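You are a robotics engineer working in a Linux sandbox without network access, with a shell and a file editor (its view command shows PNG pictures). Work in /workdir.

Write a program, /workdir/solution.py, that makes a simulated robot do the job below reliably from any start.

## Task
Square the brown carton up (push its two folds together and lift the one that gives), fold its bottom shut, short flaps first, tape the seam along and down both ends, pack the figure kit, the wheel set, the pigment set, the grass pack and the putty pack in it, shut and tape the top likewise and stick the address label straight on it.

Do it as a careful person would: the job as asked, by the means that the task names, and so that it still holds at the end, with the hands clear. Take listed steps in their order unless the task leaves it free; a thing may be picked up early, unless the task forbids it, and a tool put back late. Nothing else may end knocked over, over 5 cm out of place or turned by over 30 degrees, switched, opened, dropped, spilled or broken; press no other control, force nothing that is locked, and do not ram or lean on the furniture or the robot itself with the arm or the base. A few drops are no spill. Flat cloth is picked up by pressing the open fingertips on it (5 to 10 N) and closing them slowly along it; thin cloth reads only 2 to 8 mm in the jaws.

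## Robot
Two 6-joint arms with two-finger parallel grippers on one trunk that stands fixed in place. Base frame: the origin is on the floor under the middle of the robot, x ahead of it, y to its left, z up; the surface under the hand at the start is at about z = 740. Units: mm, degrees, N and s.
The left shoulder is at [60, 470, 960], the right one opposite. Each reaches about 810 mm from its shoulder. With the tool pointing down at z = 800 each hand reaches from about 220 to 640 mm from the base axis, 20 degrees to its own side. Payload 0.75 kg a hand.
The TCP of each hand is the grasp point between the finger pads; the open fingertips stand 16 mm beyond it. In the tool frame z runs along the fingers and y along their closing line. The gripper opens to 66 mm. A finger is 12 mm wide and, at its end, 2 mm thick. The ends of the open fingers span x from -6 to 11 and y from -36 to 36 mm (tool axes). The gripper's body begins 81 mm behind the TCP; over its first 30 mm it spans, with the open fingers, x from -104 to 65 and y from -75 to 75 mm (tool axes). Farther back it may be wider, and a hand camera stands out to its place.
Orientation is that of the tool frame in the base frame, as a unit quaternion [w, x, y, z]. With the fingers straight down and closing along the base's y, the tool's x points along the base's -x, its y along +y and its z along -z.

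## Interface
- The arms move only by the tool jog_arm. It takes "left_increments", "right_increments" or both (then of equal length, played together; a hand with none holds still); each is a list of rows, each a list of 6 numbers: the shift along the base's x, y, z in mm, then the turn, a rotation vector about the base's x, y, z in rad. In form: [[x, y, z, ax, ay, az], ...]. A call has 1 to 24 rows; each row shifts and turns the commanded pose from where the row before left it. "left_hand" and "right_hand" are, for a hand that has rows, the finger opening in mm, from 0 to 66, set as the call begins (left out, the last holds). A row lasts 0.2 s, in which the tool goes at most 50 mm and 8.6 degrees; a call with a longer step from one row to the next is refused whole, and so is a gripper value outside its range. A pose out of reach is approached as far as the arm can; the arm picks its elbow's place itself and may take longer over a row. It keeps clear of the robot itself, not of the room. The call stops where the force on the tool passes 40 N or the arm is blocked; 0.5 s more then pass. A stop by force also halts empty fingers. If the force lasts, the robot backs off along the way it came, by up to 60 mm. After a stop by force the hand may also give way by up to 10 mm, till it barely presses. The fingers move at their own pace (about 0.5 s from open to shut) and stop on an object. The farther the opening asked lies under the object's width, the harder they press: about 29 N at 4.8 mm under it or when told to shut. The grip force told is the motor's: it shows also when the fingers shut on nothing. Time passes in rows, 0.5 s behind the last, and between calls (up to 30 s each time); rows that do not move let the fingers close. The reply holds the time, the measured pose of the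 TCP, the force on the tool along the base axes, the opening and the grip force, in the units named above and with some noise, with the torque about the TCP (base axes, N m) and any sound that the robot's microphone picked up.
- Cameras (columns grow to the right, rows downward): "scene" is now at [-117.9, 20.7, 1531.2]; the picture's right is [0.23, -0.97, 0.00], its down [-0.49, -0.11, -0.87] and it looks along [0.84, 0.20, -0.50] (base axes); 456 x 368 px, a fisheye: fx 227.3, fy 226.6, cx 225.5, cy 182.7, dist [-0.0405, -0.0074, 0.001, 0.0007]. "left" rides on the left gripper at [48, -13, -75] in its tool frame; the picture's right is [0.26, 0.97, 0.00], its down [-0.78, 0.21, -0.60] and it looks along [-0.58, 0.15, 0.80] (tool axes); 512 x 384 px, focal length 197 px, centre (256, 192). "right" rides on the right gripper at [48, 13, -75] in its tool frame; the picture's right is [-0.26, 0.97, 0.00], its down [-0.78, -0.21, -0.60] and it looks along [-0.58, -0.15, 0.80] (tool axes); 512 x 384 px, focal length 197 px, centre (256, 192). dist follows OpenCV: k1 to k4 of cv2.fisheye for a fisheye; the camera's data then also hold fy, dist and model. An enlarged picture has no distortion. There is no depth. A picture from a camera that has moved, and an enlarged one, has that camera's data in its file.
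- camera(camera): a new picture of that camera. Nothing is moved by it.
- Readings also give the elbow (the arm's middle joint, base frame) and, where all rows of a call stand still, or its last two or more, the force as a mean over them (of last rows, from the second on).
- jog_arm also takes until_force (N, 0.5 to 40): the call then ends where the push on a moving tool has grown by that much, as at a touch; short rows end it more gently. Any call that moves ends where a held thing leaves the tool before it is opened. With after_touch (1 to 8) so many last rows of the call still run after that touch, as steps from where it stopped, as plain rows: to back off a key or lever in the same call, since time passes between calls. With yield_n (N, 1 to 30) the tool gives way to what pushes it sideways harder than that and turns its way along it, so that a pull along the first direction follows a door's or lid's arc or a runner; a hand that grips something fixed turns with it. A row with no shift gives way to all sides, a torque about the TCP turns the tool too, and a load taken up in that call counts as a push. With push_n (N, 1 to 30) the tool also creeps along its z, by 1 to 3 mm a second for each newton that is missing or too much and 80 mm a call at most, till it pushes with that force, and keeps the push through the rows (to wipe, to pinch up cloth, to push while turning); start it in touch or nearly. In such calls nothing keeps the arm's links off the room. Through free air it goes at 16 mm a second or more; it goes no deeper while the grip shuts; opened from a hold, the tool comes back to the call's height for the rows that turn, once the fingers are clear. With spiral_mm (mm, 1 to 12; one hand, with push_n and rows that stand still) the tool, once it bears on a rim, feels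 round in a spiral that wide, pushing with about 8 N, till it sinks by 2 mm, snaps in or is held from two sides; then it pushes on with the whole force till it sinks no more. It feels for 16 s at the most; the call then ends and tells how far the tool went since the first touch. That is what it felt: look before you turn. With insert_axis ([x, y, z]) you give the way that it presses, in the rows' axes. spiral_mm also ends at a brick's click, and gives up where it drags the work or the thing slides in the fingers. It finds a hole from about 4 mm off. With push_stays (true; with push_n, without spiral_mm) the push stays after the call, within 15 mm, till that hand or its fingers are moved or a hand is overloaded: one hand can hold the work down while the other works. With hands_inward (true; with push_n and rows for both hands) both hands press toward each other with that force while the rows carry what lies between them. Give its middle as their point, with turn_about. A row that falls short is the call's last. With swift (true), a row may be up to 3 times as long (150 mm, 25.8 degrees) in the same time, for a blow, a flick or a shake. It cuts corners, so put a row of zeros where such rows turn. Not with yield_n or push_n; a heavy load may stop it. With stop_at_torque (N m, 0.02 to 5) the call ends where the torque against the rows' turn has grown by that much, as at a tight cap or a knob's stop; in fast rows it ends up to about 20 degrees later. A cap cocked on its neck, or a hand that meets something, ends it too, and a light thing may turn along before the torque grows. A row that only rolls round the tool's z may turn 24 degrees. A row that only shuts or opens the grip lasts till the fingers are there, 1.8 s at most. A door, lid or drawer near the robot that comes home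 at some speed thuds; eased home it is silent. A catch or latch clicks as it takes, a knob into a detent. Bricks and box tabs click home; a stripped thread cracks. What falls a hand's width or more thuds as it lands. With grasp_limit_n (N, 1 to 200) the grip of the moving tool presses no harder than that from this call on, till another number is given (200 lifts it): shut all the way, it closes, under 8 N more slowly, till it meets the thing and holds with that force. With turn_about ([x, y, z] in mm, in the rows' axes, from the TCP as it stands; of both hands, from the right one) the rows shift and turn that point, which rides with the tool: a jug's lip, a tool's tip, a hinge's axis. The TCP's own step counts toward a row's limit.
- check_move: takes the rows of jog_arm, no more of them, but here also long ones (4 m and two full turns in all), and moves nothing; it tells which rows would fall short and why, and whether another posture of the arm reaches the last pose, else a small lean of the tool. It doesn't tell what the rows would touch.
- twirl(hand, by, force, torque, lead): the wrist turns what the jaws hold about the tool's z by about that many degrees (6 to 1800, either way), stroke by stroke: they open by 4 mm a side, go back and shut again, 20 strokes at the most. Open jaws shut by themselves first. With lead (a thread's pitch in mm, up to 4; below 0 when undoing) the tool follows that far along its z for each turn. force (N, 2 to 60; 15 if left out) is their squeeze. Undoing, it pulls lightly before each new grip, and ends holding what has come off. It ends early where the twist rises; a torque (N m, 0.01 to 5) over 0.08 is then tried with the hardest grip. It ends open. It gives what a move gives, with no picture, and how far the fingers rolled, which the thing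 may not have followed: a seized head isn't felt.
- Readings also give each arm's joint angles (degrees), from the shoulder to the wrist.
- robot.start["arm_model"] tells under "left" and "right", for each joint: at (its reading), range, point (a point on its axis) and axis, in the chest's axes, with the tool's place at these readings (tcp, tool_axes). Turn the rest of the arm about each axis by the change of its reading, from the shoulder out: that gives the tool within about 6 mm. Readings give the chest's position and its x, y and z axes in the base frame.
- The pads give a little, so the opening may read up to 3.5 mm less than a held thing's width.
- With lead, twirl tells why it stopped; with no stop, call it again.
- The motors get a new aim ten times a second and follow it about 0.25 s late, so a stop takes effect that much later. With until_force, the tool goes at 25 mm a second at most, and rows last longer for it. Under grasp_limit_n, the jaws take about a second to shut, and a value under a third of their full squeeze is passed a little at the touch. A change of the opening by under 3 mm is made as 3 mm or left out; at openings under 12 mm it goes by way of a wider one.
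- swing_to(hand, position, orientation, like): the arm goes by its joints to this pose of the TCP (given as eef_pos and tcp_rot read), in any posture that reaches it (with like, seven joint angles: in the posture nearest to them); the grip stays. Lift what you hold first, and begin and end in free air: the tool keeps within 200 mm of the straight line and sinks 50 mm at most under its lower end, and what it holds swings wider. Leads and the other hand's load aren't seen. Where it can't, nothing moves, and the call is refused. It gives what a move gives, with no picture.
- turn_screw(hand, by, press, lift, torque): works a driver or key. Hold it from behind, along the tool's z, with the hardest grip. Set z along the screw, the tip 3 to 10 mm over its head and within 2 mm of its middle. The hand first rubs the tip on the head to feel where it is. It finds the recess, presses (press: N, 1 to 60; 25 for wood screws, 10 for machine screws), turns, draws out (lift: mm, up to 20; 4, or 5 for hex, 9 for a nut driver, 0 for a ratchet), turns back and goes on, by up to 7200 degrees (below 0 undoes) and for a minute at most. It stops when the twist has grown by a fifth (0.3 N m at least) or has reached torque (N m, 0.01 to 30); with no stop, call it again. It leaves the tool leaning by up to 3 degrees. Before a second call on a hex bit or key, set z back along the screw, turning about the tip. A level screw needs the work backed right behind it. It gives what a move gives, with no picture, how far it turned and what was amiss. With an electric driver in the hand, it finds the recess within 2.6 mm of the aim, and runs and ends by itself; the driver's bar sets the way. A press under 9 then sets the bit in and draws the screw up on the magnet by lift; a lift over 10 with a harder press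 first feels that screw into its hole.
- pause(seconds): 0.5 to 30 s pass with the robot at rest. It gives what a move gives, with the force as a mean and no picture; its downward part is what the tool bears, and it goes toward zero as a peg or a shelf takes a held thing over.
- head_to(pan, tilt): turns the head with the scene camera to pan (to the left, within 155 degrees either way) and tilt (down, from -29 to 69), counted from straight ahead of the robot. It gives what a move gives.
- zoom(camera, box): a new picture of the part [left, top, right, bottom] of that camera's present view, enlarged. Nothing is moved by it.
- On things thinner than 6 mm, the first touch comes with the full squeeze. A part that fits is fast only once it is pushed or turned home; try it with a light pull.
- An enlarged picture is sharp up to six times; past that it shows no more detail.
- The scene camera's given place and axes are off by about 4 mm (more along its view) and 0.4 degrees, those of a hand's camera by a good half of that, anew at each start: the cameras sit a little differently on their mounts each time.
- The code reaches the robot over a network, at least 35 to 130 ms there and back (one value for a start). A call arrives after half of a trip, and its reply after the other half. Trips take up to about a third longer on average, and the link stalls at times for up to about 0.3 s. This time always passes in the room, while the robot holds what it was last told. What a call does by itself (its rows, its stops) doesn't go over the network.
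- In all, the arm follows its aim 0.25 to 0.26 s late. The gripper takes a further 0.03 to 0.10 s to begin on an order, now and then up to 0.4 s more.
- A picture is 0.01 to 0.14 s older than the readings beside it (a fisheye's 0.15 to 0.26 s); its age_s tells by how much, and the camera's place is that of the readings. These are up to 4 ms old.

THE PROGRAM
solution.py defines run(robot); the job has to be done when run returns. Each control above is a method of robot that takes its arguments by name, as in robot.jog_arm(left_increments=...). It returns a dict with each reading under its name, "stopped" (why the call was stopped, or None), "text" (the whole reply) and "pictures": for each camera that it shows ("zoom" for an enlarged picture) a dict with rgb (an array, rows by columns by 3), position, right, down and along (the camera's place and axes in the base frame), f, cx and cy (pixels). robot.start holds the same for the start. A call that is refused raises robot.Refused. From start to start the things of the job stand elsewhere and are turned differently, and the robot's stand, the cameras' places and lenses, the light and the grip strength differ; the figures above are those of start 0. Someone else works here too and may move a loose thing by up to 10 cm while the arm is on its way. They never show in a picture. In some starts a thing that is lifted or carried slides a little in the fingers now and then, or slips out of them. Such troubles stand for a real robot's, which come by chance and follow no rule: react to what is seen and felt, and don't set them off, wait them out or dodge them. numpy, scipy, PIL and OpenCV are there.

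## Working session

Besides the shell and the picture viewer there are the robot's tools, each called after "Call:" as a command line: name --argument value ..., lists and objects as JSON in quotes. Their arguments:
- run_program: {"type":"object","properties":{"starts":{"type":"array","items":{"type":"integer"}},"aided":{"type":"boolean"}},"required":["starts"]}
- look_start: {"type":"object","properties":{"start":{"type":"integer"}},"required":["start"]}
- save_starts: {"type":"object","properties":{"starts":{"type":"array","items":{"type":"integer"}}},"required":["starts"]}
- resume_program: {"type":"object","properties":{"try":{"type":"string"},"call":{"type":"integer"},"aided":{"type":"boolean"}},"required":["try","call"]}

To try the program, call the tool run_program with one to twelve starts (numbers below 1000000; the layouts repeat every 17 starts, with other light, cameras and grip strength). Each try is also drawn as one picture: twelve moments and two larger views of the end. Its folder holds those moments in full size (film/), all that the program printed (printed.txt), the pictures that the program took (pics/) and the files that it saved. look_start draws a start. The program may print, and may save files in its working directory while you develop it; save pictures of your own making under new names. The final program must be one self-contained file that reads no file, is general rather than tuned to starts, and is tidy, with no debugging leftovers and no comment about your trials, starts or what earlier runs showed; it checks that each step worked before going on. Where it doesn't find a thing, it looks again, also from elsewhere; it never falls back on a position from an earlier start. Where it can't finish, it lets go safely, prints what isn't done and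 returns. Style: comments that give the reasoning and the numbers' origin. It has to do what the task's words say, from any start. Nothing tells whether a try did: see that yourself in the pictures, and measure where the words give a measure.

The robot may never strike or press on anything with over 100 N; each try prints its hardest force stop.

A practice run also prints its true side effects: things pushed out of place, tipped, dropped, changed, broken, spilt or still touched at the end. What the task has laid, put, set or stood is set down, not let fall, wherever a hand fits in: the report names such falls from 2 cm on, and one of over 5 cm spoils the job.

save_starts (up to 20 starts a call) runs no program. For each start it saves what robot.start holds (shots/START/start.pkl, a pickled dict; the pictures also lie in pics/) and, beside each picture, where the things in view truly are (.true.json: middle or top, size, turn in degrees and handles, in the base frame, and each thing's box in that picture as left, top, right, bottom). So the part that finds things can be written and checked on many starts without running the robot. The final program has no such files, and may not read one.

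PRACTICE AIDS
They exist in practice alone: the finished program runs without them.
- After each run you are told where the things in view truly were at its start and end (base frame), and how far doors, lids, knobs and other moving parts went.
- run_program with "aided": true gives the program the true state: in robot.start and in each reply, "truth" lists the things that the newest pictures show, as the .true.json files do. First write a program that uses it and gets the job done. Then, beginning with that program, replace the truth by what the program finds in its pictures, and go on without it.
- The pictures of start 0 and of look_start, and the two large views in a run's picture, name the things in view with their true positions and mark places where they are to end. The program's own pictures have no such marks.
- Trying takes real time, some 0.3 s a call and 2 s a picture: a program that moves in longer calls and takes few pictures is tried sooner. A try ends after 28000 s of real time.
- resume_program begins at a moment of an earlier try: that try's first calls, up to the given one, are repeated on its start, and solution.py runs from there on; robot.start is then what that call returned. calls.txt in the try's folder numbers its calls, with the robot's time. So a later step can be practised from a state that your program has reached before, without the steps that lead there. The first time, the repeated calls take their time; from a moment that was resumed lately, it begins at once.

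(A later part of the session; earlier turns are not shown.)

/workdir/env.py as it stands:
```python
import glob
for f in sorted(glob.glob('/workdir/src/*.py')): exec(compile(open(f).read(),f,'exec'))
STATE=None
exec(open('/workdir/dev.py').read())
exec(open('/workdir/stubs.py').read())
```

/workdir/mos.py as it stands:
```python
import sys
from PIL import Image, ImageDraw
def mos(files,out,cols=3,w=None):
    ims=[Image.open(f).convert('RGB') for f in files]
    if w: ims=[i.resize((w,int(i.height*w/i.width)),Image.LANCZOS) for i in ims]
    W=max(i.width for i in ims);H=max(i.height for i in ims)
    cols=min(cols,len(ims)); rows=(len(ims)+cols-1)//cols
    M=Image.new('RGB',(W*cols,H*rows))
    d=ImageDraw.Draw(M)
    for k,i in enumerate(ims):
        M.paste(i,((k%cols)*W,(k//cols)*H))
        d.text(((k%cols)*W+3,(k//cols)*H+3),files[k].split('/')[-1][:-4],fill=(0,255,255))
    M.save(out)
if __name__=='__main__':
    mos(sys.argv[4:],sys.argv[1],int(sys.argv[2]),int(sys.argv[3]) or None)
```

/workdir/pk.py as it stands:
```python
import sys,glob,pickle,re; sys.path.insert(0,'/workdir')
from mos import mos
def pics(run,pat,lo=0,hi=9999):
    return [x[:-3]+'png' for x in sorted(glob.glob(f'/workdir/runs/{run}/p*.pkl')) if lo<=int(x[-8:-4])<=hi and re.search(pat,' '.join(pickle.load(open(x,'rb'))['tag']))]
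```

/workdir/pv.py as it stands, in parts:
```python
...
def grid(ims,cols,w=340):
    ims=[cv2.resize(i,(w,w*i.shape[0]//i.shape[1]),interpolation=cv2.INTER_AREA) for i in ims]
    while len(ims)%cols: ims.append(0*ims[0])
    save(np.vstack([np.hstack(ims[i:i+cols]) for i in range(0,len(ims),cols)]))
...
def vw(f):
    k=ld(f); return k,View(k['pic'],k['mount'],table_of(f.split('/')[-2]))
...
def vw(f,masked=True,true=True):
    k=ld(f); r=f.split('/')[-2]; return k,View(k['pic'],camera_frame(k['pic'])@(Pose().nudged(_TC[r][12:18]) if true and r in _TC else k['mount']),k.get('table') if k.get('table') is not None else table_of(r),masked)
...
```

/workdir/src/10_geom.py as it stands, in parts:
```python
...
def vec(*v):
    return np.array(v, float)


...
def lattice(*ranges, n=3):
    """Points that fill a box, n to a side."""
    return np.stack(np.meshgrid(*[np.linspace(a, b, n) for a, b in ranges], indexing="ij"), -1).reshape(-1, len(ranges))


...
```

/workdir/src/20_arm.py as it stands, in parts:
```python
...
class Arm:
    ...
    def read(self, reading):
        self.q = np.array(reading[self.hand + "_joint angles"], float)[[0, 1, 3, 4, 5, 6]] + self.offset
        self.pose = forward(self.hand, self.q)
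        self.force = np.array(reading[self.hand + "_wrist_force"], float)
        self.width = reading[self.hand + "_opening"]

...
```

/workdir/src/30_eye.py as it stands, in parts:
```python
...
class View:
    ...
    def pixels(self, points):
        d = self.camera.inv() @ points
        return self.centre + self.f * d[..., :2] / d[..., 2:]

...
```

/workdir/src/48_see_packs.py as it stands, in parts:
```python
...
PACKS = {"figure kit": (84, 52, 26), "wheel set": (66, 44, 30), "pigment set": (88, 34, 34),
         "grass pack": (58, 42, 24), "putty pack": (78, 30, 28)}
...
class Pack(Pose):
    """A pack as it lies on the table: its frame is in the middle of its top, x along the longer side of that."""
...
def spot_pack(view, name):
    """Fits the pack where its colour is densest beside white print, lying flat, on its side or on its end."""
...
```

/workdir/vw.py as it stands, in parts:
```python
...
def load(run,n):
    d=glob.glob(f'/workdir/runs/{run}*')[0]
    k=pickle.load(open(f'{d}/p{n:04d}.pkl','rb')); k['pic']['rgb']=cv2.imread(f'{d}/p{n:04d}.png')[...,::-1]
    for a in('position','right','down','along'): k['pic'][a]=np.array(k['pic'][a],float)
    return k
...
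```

```bash
cd /workdir && cut -c1-200 runs/090_start3/log.txt | sed -n 1,16p; echo; grep -E 'tape \[' runs/090_start2/log.txt | head -8; grep -E 'tape \[' runs/090_start1/log.txt;  grep -E 'tape \[' runs/090_start4/log.txt; sed -n '/^520/,/^552/p' runs/090_start1/log.txt | cut -c1-200; cat pv.py
```

```text
34    cal 28 0.393505988914471 [-1.2 -0.1 -0.2  3.   1.7  0.8  0.8  0.2  0.2 -1.3 -0.9 -1.1  2.3 -1.8  7.   0.   0.2 -0.3]
41    cal 1.9868148633270266 0.401546881955912 [-1.3  0.2 -0.2  3.1  1.7  0.7  0.9  0.3  0.3 -1.3 -1.  -1.   2.1 -3.2  7.7 -0.2  0.2 -0.3]
41 CK s00_calibrate t=52
43    see label 0.27 on its feeder [ 563. -117.  815.] -17.4 err [-5.3  2.7  0. ] 0.6
45    packs fig 0.49 [-4.  0.]-1; whe 0.54 [-3.  1.]0; pig 0.27 [-3.  0.]-1; gra 0.50 [-2.  1.]1; put 0.39 [-3.  2.]-3
47    packs fig 0.49 [-4.  0.]-1; whe 0.54 [-3.  1.]0; pig 0.27 [-3.  0.]-1; gra 0.50 [-2.  1.]1; put 0.39 [-3.  2.]-3
55    packs fig 0.49 [-4.  0.]-1; whe 0.54 [-3.  1.]0; pig 0.27 [-3.  0.]-1; gra 0.50 [-2.  1.]1; put 0.39 [-3.  2.]-3
55 TROUBLE clear_packs the pigment set isn't to be seen ['clear_packs:963', 'find_packs:827']
55 CK trouble55 t=70
60    packs fig 0.50 [-4.  1.]-1; whe 0.54 [-4.  1.]0; pig 0.27 [-3. -0.]-2; gra 0.50 [-2.  1.]0; put 0.39 [-3.  2.]-3
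62    packs fig 0.50 [-4.  1.]-1; whe 0.54 [-4.  1.]0; pig 0.27 [-3. -0.]-2; gra 0.50 [-2.  1.]0; put 0.39 [-3.  2.]-3
70    packs fig 0.50 [-4.  1.]-1; whe 0.54 [-4.  1.]0; pig 0.27 [-3. -0.]-2; gra 0.50 [-2.  1.]0; put 0.39 [-3.  2.]-3
70 TROUBLE clear_packs the pigment set isn't to be seen ['clear_packs:963', 'find_packs:827']
70 CK trouble70 t=90
75    packs fig 0.48 [-4.  1.]-1; whe 0.54 [-4.  1.]0; pig 0.27 [-3.  0.]-2; gra 0.50 [-2.  1.]1; put 0.40 [-3.  2.]-3
77    packs fig 0.48 [-4.  1.]-1; whe 0.54 [-4.  1.]0; pig 0.27 [-3.  0.]-2; gra 0.50 [-2.  1.]1; put 0.40 [-3.  2.]-3

327    tape [  0  -3  -4  -4  -5  -4  -6  -6  -5 -14 -11  -4  -2  -3  -3]
377    tape [ 0  2 55 55 54 55 55 55 55 56 56 56 57 57 58]
427    tape [ 0  1 55 54 55 55 55 55 55 55 56 57 57 57 58]
477    tape [ 0  1 55 55 55 55 55 55 55 57 56 57 57 58 59]
527    tape [ 0  2 55 54 55 55 56 55 55 57 57 57 57 58 59]
577    tape [ 0  1 55 54 54 55 55 55 55 56 57 57 58 57 59]
627    tape [ 0  0 55 55 55 55 55 55 55 56 56 57 57 58 58]
677    tape [-1  1 54 55 54 55 55 56 54 56 56 57 57 58 59]
231    tape [  0 -12 -12 -13 -18 -19 -19 -18 -16 -15 -18 -17 -20 -22 -23]
281    tape [48 46 46 46 46 47 48 48 49 49 49 50 51 52 52]
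285    tape [63 56 60 65 70 71 78]
314    tape [ 0  0 -1 -1  0 -1 -1 -1  0 47 48 48 49 50 52]
364    tape [-1 10 44 45 45 45 47 46 48 48 49 50 50 52 52]
414    tape [47 45 45 45 46 47 47 48 48 49 50 50 52 52 54]
418    tape [-1 -1 40 67 67 73 74]
431    tape [45 43 44 44 44 44 44 45 46 47 47 48 49 50 51]
435    tape [-2  1 32 65 65 70 70]
486    tape [45 43 43 43 44 44 45 45 46 47 48 48 49 50 51]
490    tape [58 58 61 63 70 73 75]
253    tape [ 0 -4 -5 -5 -5 -5 -6 -4 -4 -8 -9 -9 -5 -6 -8]
303    tape [48 46 45 45 46 46 46 47 47 48 49 49 50 50 51]
307    tape [59 57 58 60 62 67 70]
336    tape [-1 -1 -1 -1 -2 -1 -1 -1  1 47 48 49 51 50 52]
386    tape [47 45 46 46 45 46 47 47 49 48 49 49 50 52 52]
390    tape [63 61 62 65 68 71 74]
578    tape [ 1  0 -1 -1 -1 -1 -1  0  0 -1  0  0  0  0  0]
628    tape [43 41 42 40 42 43 42 42 43 44 44 45 45 45 47]
632    tape [79 73 72 73 73 76 77]
662    tape [ 0 -1 -1 -1 -2  0 -1 -2  3 44 44 45 46 47 47]
712    tape [43 40 40 41 42 42 42 43 45 44 45 47 46 47 47]
716    tape [79 72 71 74 74 78 78]
520    see carton 0.24 (0, -42) [340.  25. 834.] 1.6 err [5.1 3.4] 0.6 rt=1.0
520 CK s10_splay t=1194
521    see carton 0.24 (0, -42) [340.  25. 834.] 1.6 err [5.1 3.4] 0.6 rt=1.0
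522    packed [0. 0. 0. 0. 0.]
524    packs fig 0.74 [1. 3.]1; whe 0.67 [3. 6.]4; pig 0.64 [-0.  4.]2; gra 0.51 [1. 6.]1; put 0.72 [2. 3.]2
525    packs fig 0.78 [-1.  3.]0
528    confirm figure kit 0.77 0.77
531    confirm figure kit -0.68 -0.14
531 TROUBLE pack_next the figure kit has been moved ['pack_next:1372', 'pick_pack:917', 'confirm_pack:846']
531 CK trouble531 t=1208
535    see carton 0.24 (0, -42) [340.  25. 834.] 1.6 err [5.1 3.4] 0.6 rt=1.0
536    packed [0. 0. 0. 0. 0.]
538    packs fig 0.68 [0. 1.]2; whe 0.66 [3. 6.]4; pig 0.22 [-1. -0.]9; gra 0.51 [0. 6.]2; put 0.71 [0. 3.]1
540    packs fig 0.68 [0. 1.]2; whe 0.66 [3. 6.]4; pig 0.22 [-1. -0.]9; gra 0.51 [0. 6.]2; put 0.71 [0. 3.]1
541    >> stopped in row 8 (left hand): the force on the tool passed its limit at 51 N (the readings are from after the stop); the commanded pose is now the measured one
541 TROUBLE pack_next an arm was stopped (stopped in row 8 (left hand): the force on the tool passed its limit at 51 N (the readings are from after the stop); the commanded pose is now the measured on
541 CK trouble541 t=1219
545    see carton 0.24 (0, -42) [340.  25. 834.] 1.6 err [5.1 3.4] 0.6 rB=89.9 rt=1.0
546    packed [0. 0. 0. 0. 0.]
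548    packs fig 0.55 [1. 1.]0; whe 0.66 [4. 6.]4; pig 0.11 [-352. -943.]8; gra 0.51 [1. 6.]1; put 0.71 [-1.  4.]1
550    packs fig 0.55 [1. 1.]0; whe 0.66 [4. 6.]4; pig 0.11 [-352. -943.]8; gra 0.51 [1. 6.]1; put 0.71 [-1.  4.]1
551    >> stopped in row 7 (left hand): the force on the tool passed its limit at 42 N (the readings are from after the stop); the commanded pose is now the measured one
551 TROUBLE pack_next an arm was stopped (stopped in row 7 (left hand): the force on the tool passed its limit at 42 N (the readings are from after the stop); the commanded pose is now the measured on
551 CK trouble551 t=1230
555    see carton 0.24 (0, -42) [340.  25. 834.] 1.6 err [5.1 3.4] 0.6 rB=89.9 rt=1.0
556    packed [0. 0. 0. 0. 0.]
558    packs fig 0.51 [1. 2.]1; whe 0.66 [4. 6.]4; pig 0.28 [-2.  4.]1; gra 0.52 [1. 5.]1; put 0.71 [1. 4.]2
560    packs fig 0.51 [1. 2.]1; whe 0.66 [4. 6.]4; pig 0.28 [-2.  4.]1; gra 0.52 [1. 5.]1; put 0.71 [1. 4.]2
561    >> stopped in row 6 (left hand): the force on the tool passed its limit at 44 N (the readings are from after the stop); the commanded pose is now the measured one
561 TROUBLE pack_next an arm was stopped (stopped in row 6 (left hand): the force on the tool passed its limit at 44 N (the readings are from after the stop); the commanded pose is now the measured on
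561 CK trouble561 t=1240
565    see carton 0.24 (0, -42) [340.  25. 834.] 1.6 err [5.1 3.4] 0.6 rB=89.9 rt=1.0
566    packed [0. 0. 0. 0. 0.]
568    packs fig 0.49 [1. 2.]1; whe 0.65 [4. 6.]4; pig 0.33 [-1.  5.]1; gra 0.52 [1. 5.]1; put 0.71 [1. 4.]1
569    packs fig 0.51 [-0.  1.]1
570    >> stopped in row 2 (left hand): the force on the tool passed its limit at 54 N (the readings are from after the stop); the commanded pose is now the measured one
570 TROUBLE pack_next an arm was stopped (stopped in row 2 (left hand): the force on the tool passed its limit at 54 N (the readings are from after the stop); the commanded pose is now the measured on
570 CK trouble570 t=1249
574    see carton 0.24 (0, -42) [340.  25. 834.] 1.6 err [5.1 3.4] 0.6 rB=89.9 rt=1.0
575    packed [0. 0. 0. 0. 0.]
577    packs fig 0.49 [1. 2.]1; whe 0.66 [3. 6.]4; pig 0.31 [-3.  4.]0; gra 0.51 [1. 6.]1; put 0.71 [0. 3.]1
578    packs fig 0.51 [-1.  1.]1
579    >> stopped in row 2 (left hand): the force on the tool passed its limit at 63 N (the readings are from after the stop); the commanded pose is now the measured one
579 TROUBLE pack_next an arm was stopped (stopped in row 2 (left hand): the force on the tool passed its limit at 63 N (the readings are from after the stop); the commanded pose is now the measured on
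579 CK trouble579 t=1257
583    see carton 0.24 (0, -42) [340.  25. 834.] 1.6 err [5.1 3.4] 0.6 rB=89.9 rt=1.0
584    packed [0. 0. 0. 0. 0.]
586    packs fig 0.48 [1. 1.]1; whe 0.66 [3. 6.]4; pig 0.31 [-3.  4.]-1; gra 0.52 [0. 6.]2; put 0.71 [-0.  3.]2
587    packs fig 0.51 [-1.  1.]0
588    >> stopped in row 2 (left hand): the force on the tool passed its limit at 54 N (the readings are from after the stop); the commanded pose is now the measured one
588 TROUBLE pack_next an arm was stopped (stopped in row 2 (left hand): the force on the tool passed its limit at 54 N (the readings are from after the stop); the commanded pose is now the measured on
588 CK trouble588 t=1266
592    see carton 0.24 (0, -42) [340.  25. 834.] 1.6 err [5.1 3.4] 0.6 rB=89.9 rt=1.0
593    packed [0. 0. 0. 0. 0.]
595    packs fig 0.48 [0. 1.]2; whe 0.66 [3. 6.]4; pig 0.29 [-3.  4.]-1; gra 0.51 [0. 6.]2; put 0.71 [1. 3.]1
597    packs fig 0.48 [0. 1.]2; whe 0.66 [3. 6.]4; pig 0.29 [-3.  4.]-1; gra 0.51 [0. 6.]2; put 0.71 [1. 3.]1
598    >> stopped in row 7 (left hand): the force on the tool passed its limit at 48 N (the readings are from after the stop); the commanded pose is now the measured one
598 TROUBLE pack_next an arm was stopped (stopped in row 7 (left hand): the force on the tool passed its limit at 48 N (the readings are from after the stop); the commanded pose is now the measured on
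598 CK trouble598 t=1277
602    see carton 0.24 (0, -42) [340.  25. 834.] 1.6 err [5.1 3.4] 0.6 rB=89.9 rt=1.0
603    packed [0. 0. 0. 0. 0.]
605    packs fig 0.50 [0. 1.]2; whe 0.65 [3. 6.]4; pig 0.29 [-1.  5.]0; gra 0.51 [0. 5.]2; put 0.71 [1. 3.]1
607    packs fig 0.50 [0. 1.]2; whe 0.65 [3. 6.]4; pig 0.29 [-1.  5.]0; gra 0.51 [0. 5.]2; put 0.71 [1. 3.]1
608    >> stopped in row 6 (left hand): the force on the tool passed its limit at 41 N (the readings are from after the stop); the commanded pose is now the measured one
608 TROUBLE pack_next an arm was stopped (stopped in row 6 (left hand): the force on the tool passed its limit at 41 N (the readings are from after the stop); the commanded pose is now the measured on
608 CK trouble608 t=1288
612    see carton 0.24 (0, -42) [340.  25. 834.] 1.6 err [5.1 3.4] 0.6 rB=89.9 rt=1.0
613    packed [0. 0. 0. 0. 0.]
615    packs fig 0.49 [1. 2.]1; whe 0.65 [3. 6.]4; pig 0.30 [-3.  4.]-1; gra 0.51 [1. 5.]1; put 0.71 [-1.  4.]2
617    packs fig 0.49 [1. 2.]1; whe 0.65 [3. 6.]4; pig 0.30 [-3.  4.]-1; gra 0.51 [1. 5.]1; put 0.71 [-1.  4.]2
618    >> stopped in row 6 (left hand): the force on the tool passed its limit at 43 N (the readings are from after the stop); the commanded pose is now the measured one
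618 TROUBLE pack_next an arm was stopped (stopped in row 6 (left hand): the force on the tool passed its limit at 43 N (the readings are from after the stop); the commanded pose is now the measured on
618 CK trouble618 t=1298
622    see carton 0.24 (0, -42) [340.  25. 834.] 1.6 err [5.1 3.4] 0.6 rB=89.9 rt=1.0
623    packed [0. 0. 0. 0. 0.]
625    packs fig 0.47 [1. 2.]1; whe 0.66 [3. 6.]4; pig 0.33 [-2.  4.]1; gra 0.52 [1. 5.]1; put 0.71 [0. 4.]2
626    packs fig 0.49 [-0.  1.]0
627    >> stopped in row 2 (left hand): the force on the tool passed its limit at 49 N (the readings are from after the stop); the commanded pose is now the measured one
627 TROUBLE pack_next an arm was stopped (stopped in row 2 (left hand): the force on the tool passed its limit at 49 N (the readings are from after the stop); the commanded pose is now the measured on
627 CK trouble627 t=1306
631    see carton 0.24 (0, -42) [340.  25. 834.] 1.6 err [5.1 3.4] 0.6 rB=89.9 rt=1.0
632    packed [0. 0. 0. 0. 0.]
634    packs fig 0.52 [1. 2.]0; whe 0.66 [4. 6.]4; pig 0.27 [-4.  5.]-2; gra 0.52 [1. 5.]1; put 0.72 [0. 4.]2
636    packs fig 0.52 [1. 2.]0; whe 0.66 [4. 6.]4; pig 0.27 [-4.  5.]-2; gra 0.52 [1. 5.]1; put 0.72 [0. 4.]2
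637    >> stopped in row 6 (left hand): the force on the tool passed its limit at 42 N (the readings are from after the stop); the commanded pose is now the measured one
637 TROUBLE pack_next an arm was stopped (stopped in row 6 (left hand): the force on the tool passed its limit at 42 N (the readings are from after the stop); the commanded pose is now the measured on
637 CK trouble637 t=1317
641    see carton 0.24 (0, -42) [340.  25. 834.] 1.6 err [5.1 3.4] 0.6 rB=89.9 rt=1.0
642    packed [0. 0. 0. 0. 0.]
644    packs fig 0.49 [1. 2.]1; whe 0.66 [4. 6.]4; pig 0.29 [-1.  4.]1; gra 0.52 [1. 5.]1; put 0.71 [1. 4.]1
646    packs fig 0.49 [1. 2.]1; whe 0.66 [4. 6.]4; pig 0.29 [-1.  4.]1; gra 0.52 [1. 5.]1; put 0.71 [1. 4.]1
647    >> stopped in row 6 (left hand): the force on the tool passed its limit at 45 N (the readings are from after the stop); the commanded pose is now the measured one
647 TROUBLE pack_next an arm was stopped (stopped in row 6 (left hand): the force on the tool passed its limit at 45 N (the readings are from after the stop); the commanded pose is now the measured on
647 CK trouble647 t=1327
651    see carton 0.24 (0, -42) [340.  25. 834.] 1.6 err [5.1 3.4] 0.6 rB=89.9 rt=1.0
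652    packed [0. 0. 0. 0. 0.]
654    packs fig 0.48 [1. 1.]1; whe 0.66 [3. 6.]4; pig 0.33 [-1.  4.]1; gra 0.52 [0. 5.]2; put 0.71 [0. 4.]2
655    packs fig 0.50 [-1.  1.]1
656    >> stopped in row 2 (left hand): the force on the tool passed its limit at 51 N (the readings are from after the stop); the commanded pose is now the measured one
656 TROUBLE pack_next an arm was stopped (stopped in row 2 (left hand): the force on the tool passed its limit at 51 N (the readings are from after the stop); the commanded pose is now the measured on
656 CK trouble656 t=1335
658 TROUBLE s11_pack_next an arm was stopped (stopped in row 2 (left hand): the force on the tool passed its limit at 51 N (the readings are from after the stop); the commanded pose is now the measure
658 CK trouble658 t=1337
658 GAVE UP
exec(open('/workdir/env.py').read())
from pk import *
def ld(f):
    k=pickle.load(open(f[:-3]+'pkl','rb')); k['pic']['rgb']=cv2.imread(f)[...,::-1].copy()
    for a in('position','right','down','along'): k['pic'][a]=np.array(k['pic'][a],float)
    k['T']={t['name']:t for t in k['truth']}; k['f']=f
    k['mount']=Pose(*k['mount']) if k.get('mount') else Pose()
    return k
def samp(v,pts):
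    p=np.round(v.pixels(np.array(pts))).astype(int); ok=(p>=0).all(1)&(p<456).all(1)
    return np.median(v.rgb[p[ok,1],p[ok,0]].astype(float),0)
RUNS=['083_start0','084_start1','084_start2','083_start3','084_start4','084_start5','084_start7','084_start8']
def save(im,n='a'): cv2.imwrite(f'/workdir/v/{n}.png',np.ascontiguousarray(im[...,::-1]))
def grid(ims,cols,w=340):
    ims=[cv2.resize(i,(w,w*i.shape[0]//i.shape[1]),interpolation=cv2.INTER_AREA) for i in ims]
    while len(ims)%cols: ims.append(0*ims[0])
    save(np.vstack([np.hstack(ims[i:i+cols]) for i in range(0,len(ims),cols)]))
_TB={}
def table_of(r):
    if r not in _TB:
        k=ld(pics(r,'find_packs')[0]); _TB[r]=samp(View(k['pic'],camera_frame(k['pic'])@k['mount']),lattice((250,520),(300,500),(740,740),n=12))
    return _TB[r]
def vw(f):
    k=ld(f); return k,View(k['pic'],k['mount'],table_of(f.split('/')[-2]))
def over(v,pose,parts,box=None,S=3,edges=False,slack=.7):
    im=v.rgb.copy()
    if edges: im[(v.to_edge==0).any(0)]=(255,255,255)
    im=cv2.resize(im,None,fx=S,fy=S,interpolation=cv2.INTER_CUBIC); p,d=sketch(v,pose,parts,5); s=[v.support(pose@p[i:i+1],d[i:i+1]@pose.R.T,slack)[0] for i in range(len(p))]; px=(v.pixels(pose@p)+.5)*S
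    for (a,b),c in zip(px,s): cv2.circle(im,(int(a),int(b)),2,(0,255,0) if c>.1 else (255,0,0) if c!=0 else (0,0,255),-1)
    c=(px.min(0)+px.max(0))/2; h=np.ptp(px,axis=0).max()/2+20
    return cv2.warpAffine(im,np.float32([[1,0,h-c[0]],[0,1,h-c[1]]]),(int(2*h),int(2*h)))
_TC=pickle.load(open('/workdir/v/true_cal.pkl','rb'))
def vw(f,masked=True,true=True):
    k=ld(f); r=f.split('/')[-2]; return k,View(k['pic'],camera_frame(k['pic'])@(Pose().nudged(_TC[r][12:18]) if true and r in _TC else k['mount']),k.get('table') if k.get('table') is not None else table_of(r),masked)
class OEye:
    """offline eye that always shows one stored picture"""
    def __init__(s,f,true=True): s.f=f; s.true=true; s.k=ld(f); DEV.T=s.k['T']
    def view(s,p,span,masked=True): return vw(s.f,masked,s.true)[1]
    def views(s,p,span,masked=True): yield s.view(p,span,masked)
def P(*a): print(*a)
```

```bash
cd /workdir && cat > t.py <<'E'
exec(open('pv.py').read())
import glob
def near(r,n):
    fs=sorted(glob.glob(f'runs/{r}/p*.png')); return min(fs,key=lambda f:abs(int(f[-8:-4])-n))
ims=[cv2.imread(near(r,n))[...,::-1] for r,n in (('090_start1',528),('090_start1',531),('090_start1',537),('090_start1',547),('090_start2',377),('090_start3',45))]
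grid([cv2.resize(i,(456,456)) for i in ims],3,w=420)
E
python3 t.py; sed -n '/^531/,/^545/p' runs/090_start1/calls.txt | cut -c1-160 | head -20; python3 - <<'E'
import pickle,numpy as np
np.set_printoptions(precision=1,suppress=True,linewidth=200)
f=open('/workdir/runs/090_start1/tr.pkl','rb')
while True:
    try: r=pickle.load(f)
    except EOFError: break
    if 526<=r['n']<=553:
        l=r['left']; print(r['n'],'pose',l['pose'][0],'goal',l['goal'][0],'q',l['q'].round(),'F',l['F'],l['w'],bool(r['stopped']))
E
```

```text
531 1208.4 s zoom
532 1209.7 s jog_arm
533 1211.0 s jog_arm
534 1212.1 s pause
535 1212.2 s zoom
536 1214.0 s zoom
537 1214.2 s zoom
538 1214.2 s zoom
539 1215.7 s zoom
540 1215.8 s zoom
541 1219.3 s jog_arm
542 1220.5 s jog_arm
543 1221.7 s jog_arm
544 1222.8 s pause
545 1222.8 s zoom
526 pose [422.5 559.4 848.5] goal [422.5 559.7 848.6] q [-16.   9. 124.   7.  34. -21.] F [ 1.  -0.5  4.2] 66.0 False
529 pose [424.3 561.2 792.8] goal [422.5 559.7 793.6] q [-16.  18. 125.  10.  24. -25.] F [2.2 0.1 4.1] 66.0 False
532 pose [423.7 560.9 791.9] goal [422.5 559.7 793.6] q [-16.  18. 125.  10.  24. -25.] F [1.9 0.1 4.7] 66.0 False
533 pose [423.7 560.9 791.9] goal [422.5 559.7 793.6] q [-16.  18. 125.  10.  24. -25.] F [0.4 1.1 3.6] 66.0 False
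541 pose [393.7 529.4 756.4] goal [ 339.2  491.5 1060. ] q [-11.  23. 126.   2.  28. -10.] F [ 3.8 -0.4  6.3] 66.0 True
542 pose [394.  529.4 756.4] goal [393.7 529.4 756.4] q [-11.  23. 126.   2.  28. -10.] F [3.  0.1 4.1] 66.0 False
543 pose [393.3 529.1 756.2] goal [393.7 529.4 756.4] q [-11.  23. 126.   2.  28. -10.] F [2.6 0.5 4.2] 66.0 False
551 pose [391.9 529.5 756.3] goal [ 339.2  491.5 1060. ] q [-10.  23. 126.   1.  29.  -6.] F [3.7 1.3 4.9] 66.0 True
552 pose [391.1 529.4 756. ] goal [391.9 529.5 756.3] q [-10.  23. 126.   1.  29.  -6.] F [2.4 0.3 2.6] 66.0 False
553 pose [391.1 529.4 756. ] goal [391.9 529.5 756.3] q [-10.  23. 126.   1.  29.  -6.] F [1.5 1.1 2.8] 66.0 False
```

View /workdir/v/a.png

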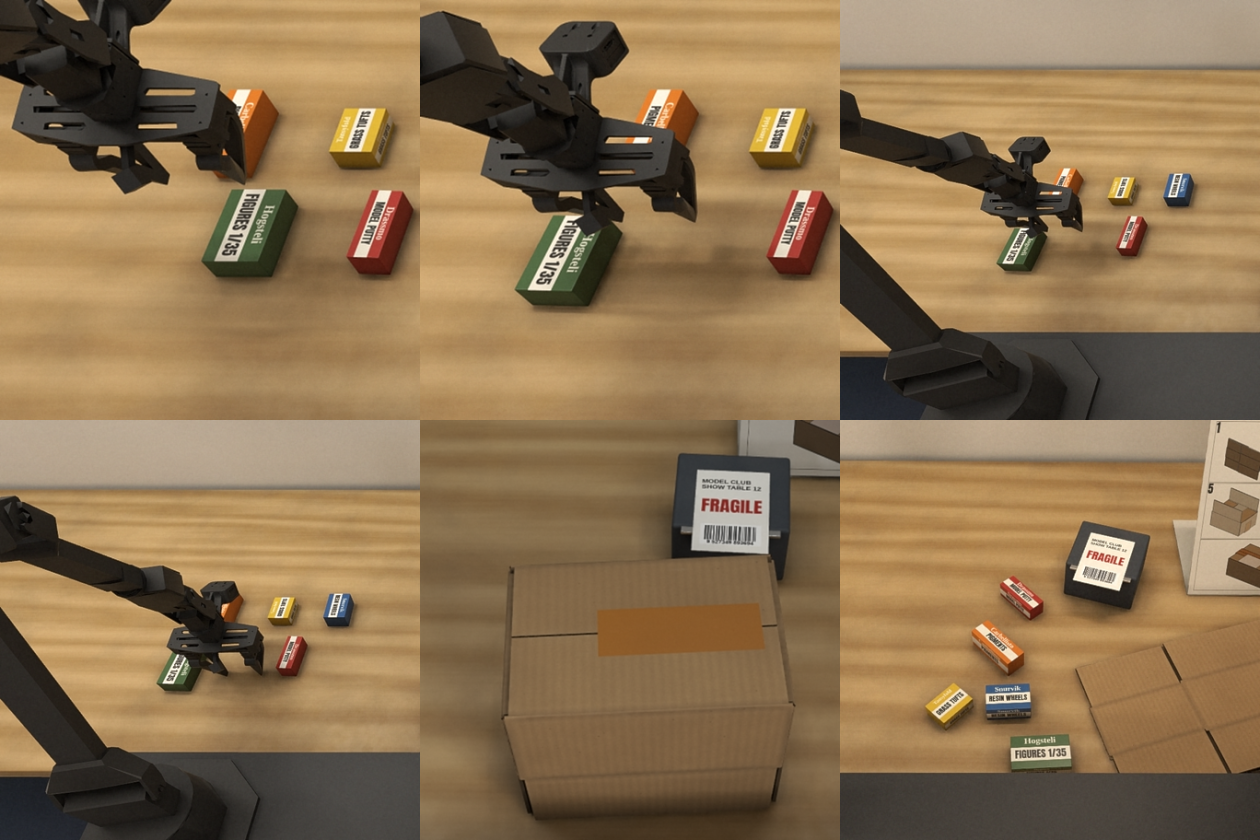

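```bash
cd /workdir && for r in 090_start1 090_start2 090_start4 087_start0; do echo $r; grep -E ' (end|touch) |heard: snap, |held' runs/$r/log.txt | sed -E 's/L \[.*F \[[^]]*\] R/R/; s/  +/ /g; s/\[ /[/g; s/ F \[.*//' | awk '{printf "%s | ", $0; if ($2=="touch") print ""}' | cut -c1-330 | head -5; echo; done
```

```text
090_start1
243 held 0.26 [-24.5 14. 0.8 -2. 0. 0. ] [6. 2.3 4.4] | 251 held 0.25 [-25. 14.5 0. -0.5 0. 0. ] [5.5 -0.2 3.2] | 254 end L [0.4 88.5 4.9] e [0.5 -1.5 1.4] | 261 held 0.25 [-25.8 14.5 -1. 0. 0.2 0. ] [7.9 -3.7 -2.2] | 262 touch R [-0.9 -124.9 -4.5] e [1.8 -3.2 -0.7] | 
271 held 0.22 [-16. 15.5 0.2 -1. 0.2 0. ] [9.1 4.4 4.5] | 326 held 0.26 [-26.2 15. 0.5 -3.5 0. 0. ] [9.1 2.2 2.2] | 334 held 0.24 [-26.5 15. 0. -3. 0. 0. ] [4.4 -0.6 2.1] | 337 end L [-0.3 91.1 5.1] e [-0.3 1.2 1.5] | 344 held 0.25 [-26.5 15. 0. -1. 0.5 0. ] [4.9 -1. 1.5] | 345 touch R [1.2 -124.3 -10.1] e [0.5 -1.2 -2.4] | 
346 >> heard: snap, rip | 354 held 0.22 [-16.8 16. 0.2 -2. 0. 0. ] [7.9 4.8 3.3] | 376 held 0.26 [-29. 15. 0.5 -3. 0. 0. ] [7.9 1.5 2.3] | 384 held 0.25 [-29.2 14.5 0. -2.5 0. 0. ] [3.7 -1.4 1.1] | 387 end L [-0.3 88. 5.5] e [-0.4 -1.9 1.8] | 394 held 0.26 [-29. 14. 0. -1. 0. 0.] [3.6 -0.5 1.6] | 395 touch R [1.7 -124.4 -9.2] e 
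396 >> heard: snap, rip | 404 held 0.22 [-17.2 15. 0.5 -1. 0.2 0. ] [8.1 5.5 3.6] | 448 held 0.26 [-27.8 14. 0.5 -1.5 0.2 0. ] [6.7 1. 3.1] | 456 held 0.25 [-27.5 13. 0.5 -1. -0.5 0. ] [2.3 0.7 3.1] | 459 end L [1.6 91. 5.3] e [1.6 1.1 1.7] | 466 held 0.25 [-26.2 13.5 1. -1. 0. 0. ] [0.7 1.8 4.8] | 467 touch R [7.5 -126.4 -11.2]
476 held 0.22 [-17.8 15. 0. -1. -0.2 0. ] [10.7 3.4 3.7] | 

090_start2
339 held 0.24 [-21.2 15. 0.5 -1.5 0. 0. ] [-2.8 -2.2 2.4] | 347 held 0.24 [-21.2 13. 0. 1. -0.2 0. ] [-2.4 -4.4 2.1] | 350 end L [-1.4 89.5 4.1] e [-1.4 -0.7 0.8] | 357 held 0.23 [-22. 13.5 -1.2 0. -0.2 0. ] [-0.4 -7.7 -2.4] | 358 touch R [-2.4 -119.6 -2.9] e [0.2 -0.9 -1.3] | 
359 >> heard: snap, rip | 367 held 0.23 [-14. 15.5 0.5 0. 0. 0. ] [-6. -2.1 3.2] | 389 held 0.24 [-17.8 13.5 1. 0. 0. 0. ] [-4.9 -1.9 4.7] | 397 held 0.24 [-17.8 13. 0. 0. -0.5 0. ] [-1.8 -5.1 1.4] | 400 end L [-0.1 90.2 4.1] e [-0.1 0.1 0.8] | 407 held 0.24 [-18.5 13.5 -0.8 -0.5 0. 0. ] [-2. -6.9 0.6] | 408 touch R [-2.9 -122.1
409 >> heard: snap, rip | 417 held 0.23 [-11.5 15. 0.5 -1. 0.2 0. ] [-7. -0.5 3.3] | 439 held 0.24 [-18.5 14. 1. 0. 0. 0. ] [-4.6 -2.1 4.1] | 447 held 0.24 [-18.8 13. 0. 2. 0. 0. ] [-2.6 -4. 3.6] | 450 end L [-0.1 90.1 4. ] e [-0.1 -0. 0.7] | 457 held 0.24 [-19. 14.5 -1. 0. 0.5 0. ] [-2.1 -7.3 -1. ] | 458 touch R [-1.8 -121.7 -1
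459 >> heard: snap, rip | 467 held 0.23 [-12. 17.5 0.5 -0.5 0. 0. ] [-6.1 -3.6 3.2] | 489 held 0.24 [-17. 15. 1. 0. 0.5 0. ] [-5.3 -1.6 4.6] | 497 held 0.24 [-17.5 14.5 -0.2 1. 0. 0. ] [-0. -4.4 2.6] | 500 end L [0.2 91. 4.2] e [0.2 0.9 0.8] | 507 held 0.24 [-16.8 16. 0.8 -1. 0. 0. ] [-7.3 -2.9 4.5] | 508 touch R [-3.4 -123.7 -6
509 >> heard: snap, rip | 517 held 0.23 [-11. 19.5 0.2 -2. -0.2 0. ] [-6.6 -2.1 2.9] | 539 held 0.24 [-18.5 13. 1. 0. -0.2 0. ] [-6.2 -0.8 4.7] | 547 held 0.24 [-18.8 12. 0. 1. 0. 0. ] [-2.6 -3.4 3.2] | 550 end L [-0.6 91. 3.7] e [-0.6 0.9 0.4] | 557 held 0.24 [-19. 13. -0.2 -0.5 0.2 0. ] [-4.6 -5.4 1.6] | 558 touch R [-4.7 -123

090_start4
265 held 0.26 [-32.2 16. 0.5 -1.5 0. 0. ] [-2.5 -3.9 0.8] | 273 held 0.25 [-32.5 17. 0. 0. 0.2 0. ] [-1.1 -7.7 0.3] | 276 end L [-0.6 89.7 4.1] e [-0.6 -0.3 0.5] | 283 held 0.25 [-32. 16. 0. 0. -0.2 0. ] [-2.9 -7.7 -1.8] | 284 touch R [1.7 -125.5 -8.9] e [0.2 -2.1 -1.5] | 
293 held 0.24 [-20.2 18.5 0. -2. 0.2 0. ] [-3. -2.7 -0.4] | 348 held 0.26 [-28. 18. 0.5 -1. 0. 0. ] [-0.9 -3.5 0.9] | 356 held 0.24 [-27.5 18. 0.5 0.5 -0.8 0. ] [-2.7 -5.7 1.4] | 359 end L [-0.3 91.7 4.2] e [-0.3 1.8 0.6] | 366 held 0.25 [-27. 17. 0.2 0. -0.2 0. ] [-3.6 -6.6 -0.8] | 367 touch R [5.3 -124.9 -9.3] e [0.5 -1.7 -1.1
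376 held 0.24 [-17.5 18. 0. 0. 0. 0. ] [-6.7 -0.7 0.4] | 590 held 0.26 [-30.8 16.5 0.8 -0.5 0. 0. ] [-3.9 -3.9 1.2] | 598 held 0.24 [-31.5 17. 0.2 1.5 0.5 0. ] [-1.3 -5.9 1.9] | 601 end R [1.2 -99.6 10.2] e [3.1 -1. -4.9] | 608 held 0.25 [-30.8 16. 0.2 0. -0.2 0. ] [-0.7 -6. -0.2] | 609 touch R [0.6 -124.3 -8.1] e [0.9 -0.9 -1. 
618 held 0.24 [-20. 19. 0. -1. 0. 0.] [-4.2 -2.7 -1.1] | 674 held 0.26 [-30.2 17. 0.5 -1. 0.5 0. ] [-3.7 -1.9 0.8] | 682 held 0.25 [-30. 17. 0.5 1. 0. 0. ] [-2.6 -5.5 1.4] | 685 end R [1.8 -100.2 10.2] e [0.5 -0.3 -3.7] | 692 held 0.26 [-29.2 15.5 0.5 -1. -0.8 0. ] [-3.4 -7. 0.1] | 693 touch R [3.5 -125.1 -9.7] e [0.4 -1.5 -1.4]
702 held 0.23 [-19.5 18.5 0. -1. 0.2 0. ] [-3.3 -0.5 -0.8] | 

087_start0
267 held 0.25 [-24.2 14. 1. -0.5 0.2] [3.3 -1.8 3.4] | 275 held 0.26 [-24. 14.5 0.5 0. 0. ] [-0.8 -1.5 3.6] | 278 end L [0.6 88.9 5.9] e [0.6 -0.9 2.2] | 285 held 0.25 [-23.8 14.5 0. -0.5 0. ] [4.8 -3.4 1.1] | 286 touch R [1.2 -125.1 -5. ] e [-0. -2. -0.4] | 
295 held 0.24 [-15. 16.5 0.5 -1. 0. ] [1.6 3. 0.7] | 351 held 0.25 [-23.5 13. 1. -1. 0.2] [4.1 0. 3. ] | 359 held 0.26 [-23. 14. 0.5 -2. 0. ] [-0.5 -2. 2.4] | 362 end L [0.9 91.4 5.7] e [0.9 1.5 2. ] | 369 held 0.25 [-22.5 13.5 0.8 -2.5 -0.2] [1.2 -2.7 1.2] | 370 touch R [3.3 -126.5 -7. ] e [1. -1.5 -0.6] | 
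379 held 0.24 [-14.8 15.5 0.5 -1.5 0.2] [3.4 2.3 1.5] | 594 held 0.25 [-25. 13.5 0.8 0. 0.2] [4.8 -1.2 3.5] | 602 held 0.26 [-25.2 14.5 0.2 0.5 0.2] [1.6 -3.1 2.1] | 605 end R [-1.9 -103.3 11. ] e [0.7 -2.9 -4.6] | 612 held 0.25 [-24.5 14. 0.5 -0.5 0.5] [0.6 -4. 0.3] | 613 touch R [0.7 -126. -7.5] e [0.4 -1.4 -0.9] | 
622 held 0.24 [-17.2 18. 0. -1. 0.2] [7.1 -0.9 0.7] | 678 held 0.25 [-24.8 14. 1. -1. 0. ] [3.5 -2. 3.1] | 686 held 0.26 [-25.2 15.5 0. -0.5 0.5] [-0.3 -3.8 1.2] | 689 end R [-2.4 -101.6 12.5] e [1.1 -2.4 -4.1] | 696 held 0.26 [-25. 13.5 0.2 -1.5 0. ] [1.7 -3.8 1.3] | 697 touch R [-3.6 -124.6 -6.4] e [0.1 -1.5 -0.6] | 
706 held 0.24 [-15.8 16. 0.5 -2. 0. ] [2.9 1.9 0.9] | 

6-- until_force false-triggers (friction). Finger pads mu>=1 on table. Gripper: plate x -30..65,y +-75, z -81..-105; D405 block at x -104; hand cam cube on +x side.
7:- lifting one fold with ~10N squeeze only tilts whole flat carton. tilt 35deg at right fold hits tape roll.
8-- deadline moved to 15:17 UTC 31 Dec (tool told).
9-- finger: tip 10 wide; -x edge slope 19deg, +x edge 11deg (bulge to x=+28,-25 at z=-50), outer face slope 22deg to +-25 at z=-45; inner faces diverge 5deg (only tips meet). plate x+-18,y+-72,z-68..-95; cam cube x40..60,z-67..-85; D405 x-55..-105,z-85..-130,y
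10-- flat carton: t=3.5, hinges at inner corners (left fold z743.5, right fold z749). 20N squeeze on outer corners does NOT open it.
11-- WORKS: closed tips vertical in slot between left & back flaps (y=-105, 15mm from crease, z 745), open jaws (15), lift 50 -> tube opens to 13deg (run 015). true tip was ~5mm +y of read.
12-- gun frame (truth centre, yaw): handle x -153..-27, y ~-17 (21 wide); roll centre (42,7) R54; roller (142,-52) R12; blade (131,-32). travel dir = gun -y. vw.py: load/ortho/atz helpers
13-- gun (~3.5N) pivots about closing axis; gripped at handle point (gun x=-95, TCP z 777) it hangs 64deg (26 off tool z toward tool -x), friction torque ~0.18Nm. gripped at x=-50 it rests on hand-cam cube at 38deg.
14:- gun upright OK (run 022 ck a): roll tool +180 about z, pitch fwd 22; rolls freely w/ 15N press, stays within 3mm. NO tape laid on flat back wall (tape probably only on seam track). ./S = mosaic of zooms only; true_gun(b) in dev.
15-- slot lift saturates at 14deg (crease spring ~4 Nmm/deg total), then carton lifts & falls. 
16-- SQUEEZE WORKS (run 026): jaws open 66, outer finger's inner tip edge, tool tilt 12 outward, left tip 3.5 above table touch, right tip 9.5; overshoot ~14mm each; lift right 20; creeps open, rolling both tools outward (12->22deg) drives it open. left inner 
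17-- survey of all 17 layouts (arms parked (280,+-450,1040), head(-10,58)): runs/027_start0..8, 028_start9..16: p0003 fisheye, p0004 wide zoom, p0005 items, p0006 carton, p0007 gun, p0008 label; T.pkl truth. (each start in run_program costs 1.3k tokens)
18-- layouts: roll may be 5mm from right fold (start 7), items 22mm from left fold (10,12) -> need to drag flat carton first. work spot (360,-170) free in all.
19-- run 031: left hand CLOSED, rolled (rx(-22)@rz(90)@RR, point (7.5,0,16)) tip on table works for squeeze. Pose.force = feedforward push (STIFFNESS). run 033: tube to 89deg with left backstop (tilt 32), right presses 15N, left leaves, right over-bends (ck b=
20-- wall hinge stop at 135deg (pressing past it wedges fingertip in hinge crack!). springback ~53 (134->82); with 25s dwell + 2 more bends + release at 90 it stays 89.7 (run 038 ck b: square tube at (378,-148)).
--
```

```bash
cd /workdir && cat pk.py env.py | head -30; cat > t.py <<'E'
exec(open('pv.py').read())
import glob
pal=np.array([(150,120,80),(128,128,128),(0,160,0),(0,160,0),(0,0,255),(255,128,0),(255,128,0),(255,255,0),(255,255,0),(255,0,0)],np.uint8)
ims=[]
for f in ('runs/090_start3/p0045.png',[f for f in pics('090_start2','find_packs') if int(f[-8:-4])>120][1],[f for f in pics('090_start2','find_packs') if int(f[-8:-4])>120][0]):
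    k,v=vw(f,true=False); t=k['T'].get('pigment set')
    if not t: continue
    c=v.pixels(vec(*t['centre'])).astype(int); sl=np.s_[max(c[1]-45,0):c[1]+45,max(c[0]-45,0):c[0]+45]
    tm=pal[v.nearest_tint]; tm[v.white]=255
    ims+=[cv2.resize(i[sl],(300,300),interpolation=cv2.INTER_NEAREST) for i in (v.rgb,tm)]
    print(f,v.table,spot_pack(v,'pigment set')[0])
    p=Pack('pigment set',PACKS['pigment set'],*t['centre'][:2],t['yaw'])
    for y in(-13,13): print(np.round(v.read(p@lattice((-38,38),(y,y),(0,0),n=3)[::9],v.colour),2).tolist())
grid(ims,4,300)
E
python3 t.py
```

```text
import sys,glob,pickle,re; sys.path.insert(0,'/workdir')
from mos import mos
def pics(run,pat,lo=0,hi=9999):
    return [x[:-3]+'png' for x in sorted(glob.glob(f'/workdir/runs/{run}/p*.pkl')) if lo<=int(x[-8:-4])<=hi and re.search(pat,' '.join(pickle.load(open(x,'rb'))['tag']))]
import glob
for f in sorted(glob.glob('/workdir/src/*.py')): exec(compile(open(f).read(),f,'exec'))
STATE=None
exec(open('/workdir/dev.py').read())
exec(open('/workdir/stubs.py').read())
runs/090_start3/p0045.png [181. 141.  89.] 0.26991437248170097
[[0.019999999552965164, 0.12999999523162842, 0.20999999344348907], [0.09000000357627869, 0.07999999821186066, 0.10000000149011612], [0.18000000715255737, -0.05000000074505806, -0.009999999776482582]]
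[[0.23000000417232513, -0.23999999463558197, -0.1599999964237213], [0.2199999988079071, -0.1899999976158142, -0.1899999976158142], [0.30000001192092896, -0.3199999928474426, -0.18000000715255737]]
/workdir/runs/090_start2/p0125.png [147. 121.  83.] -0.09398602203192728
[[-0.019999999552965164, 0.019999999552965164, 0.05999999865889549], [0.029999999329447746, -0.029999999329447746, -0.10999999940395355], [0.009999999776482582, -0.009999999776482582, -0.05000000074505806]]
[[-0.019999999552965164, 0.019999999552965164, 0.05999999865889549], [0.029999999329447746, -0.029999999329447746, -0.10999999940395355], [0.009999999776482582, -0.009999999776482582, -0.05000000074505806]]
/workdir/runs/090_start2/p0124.png [147. 121.  83.] 0.2504987499319733
[[0.17000000178813934, -0.019999999552965164, 0.03999999910593033], [0.12999999523162842, 0.019999999552965164, 0.07999999821186066], [0.1599999964237213, -0.019999999552965164, 0.05000000074505806]]
[[0.23000000417232513, -0.1899999976158142, -0.1899999976158142], [0.2199999988079071, -0.1599999964237213, -0.15000000596046448], [0.25999999046325684, -0.25999999046325684, -0.1599999964237213]]
```

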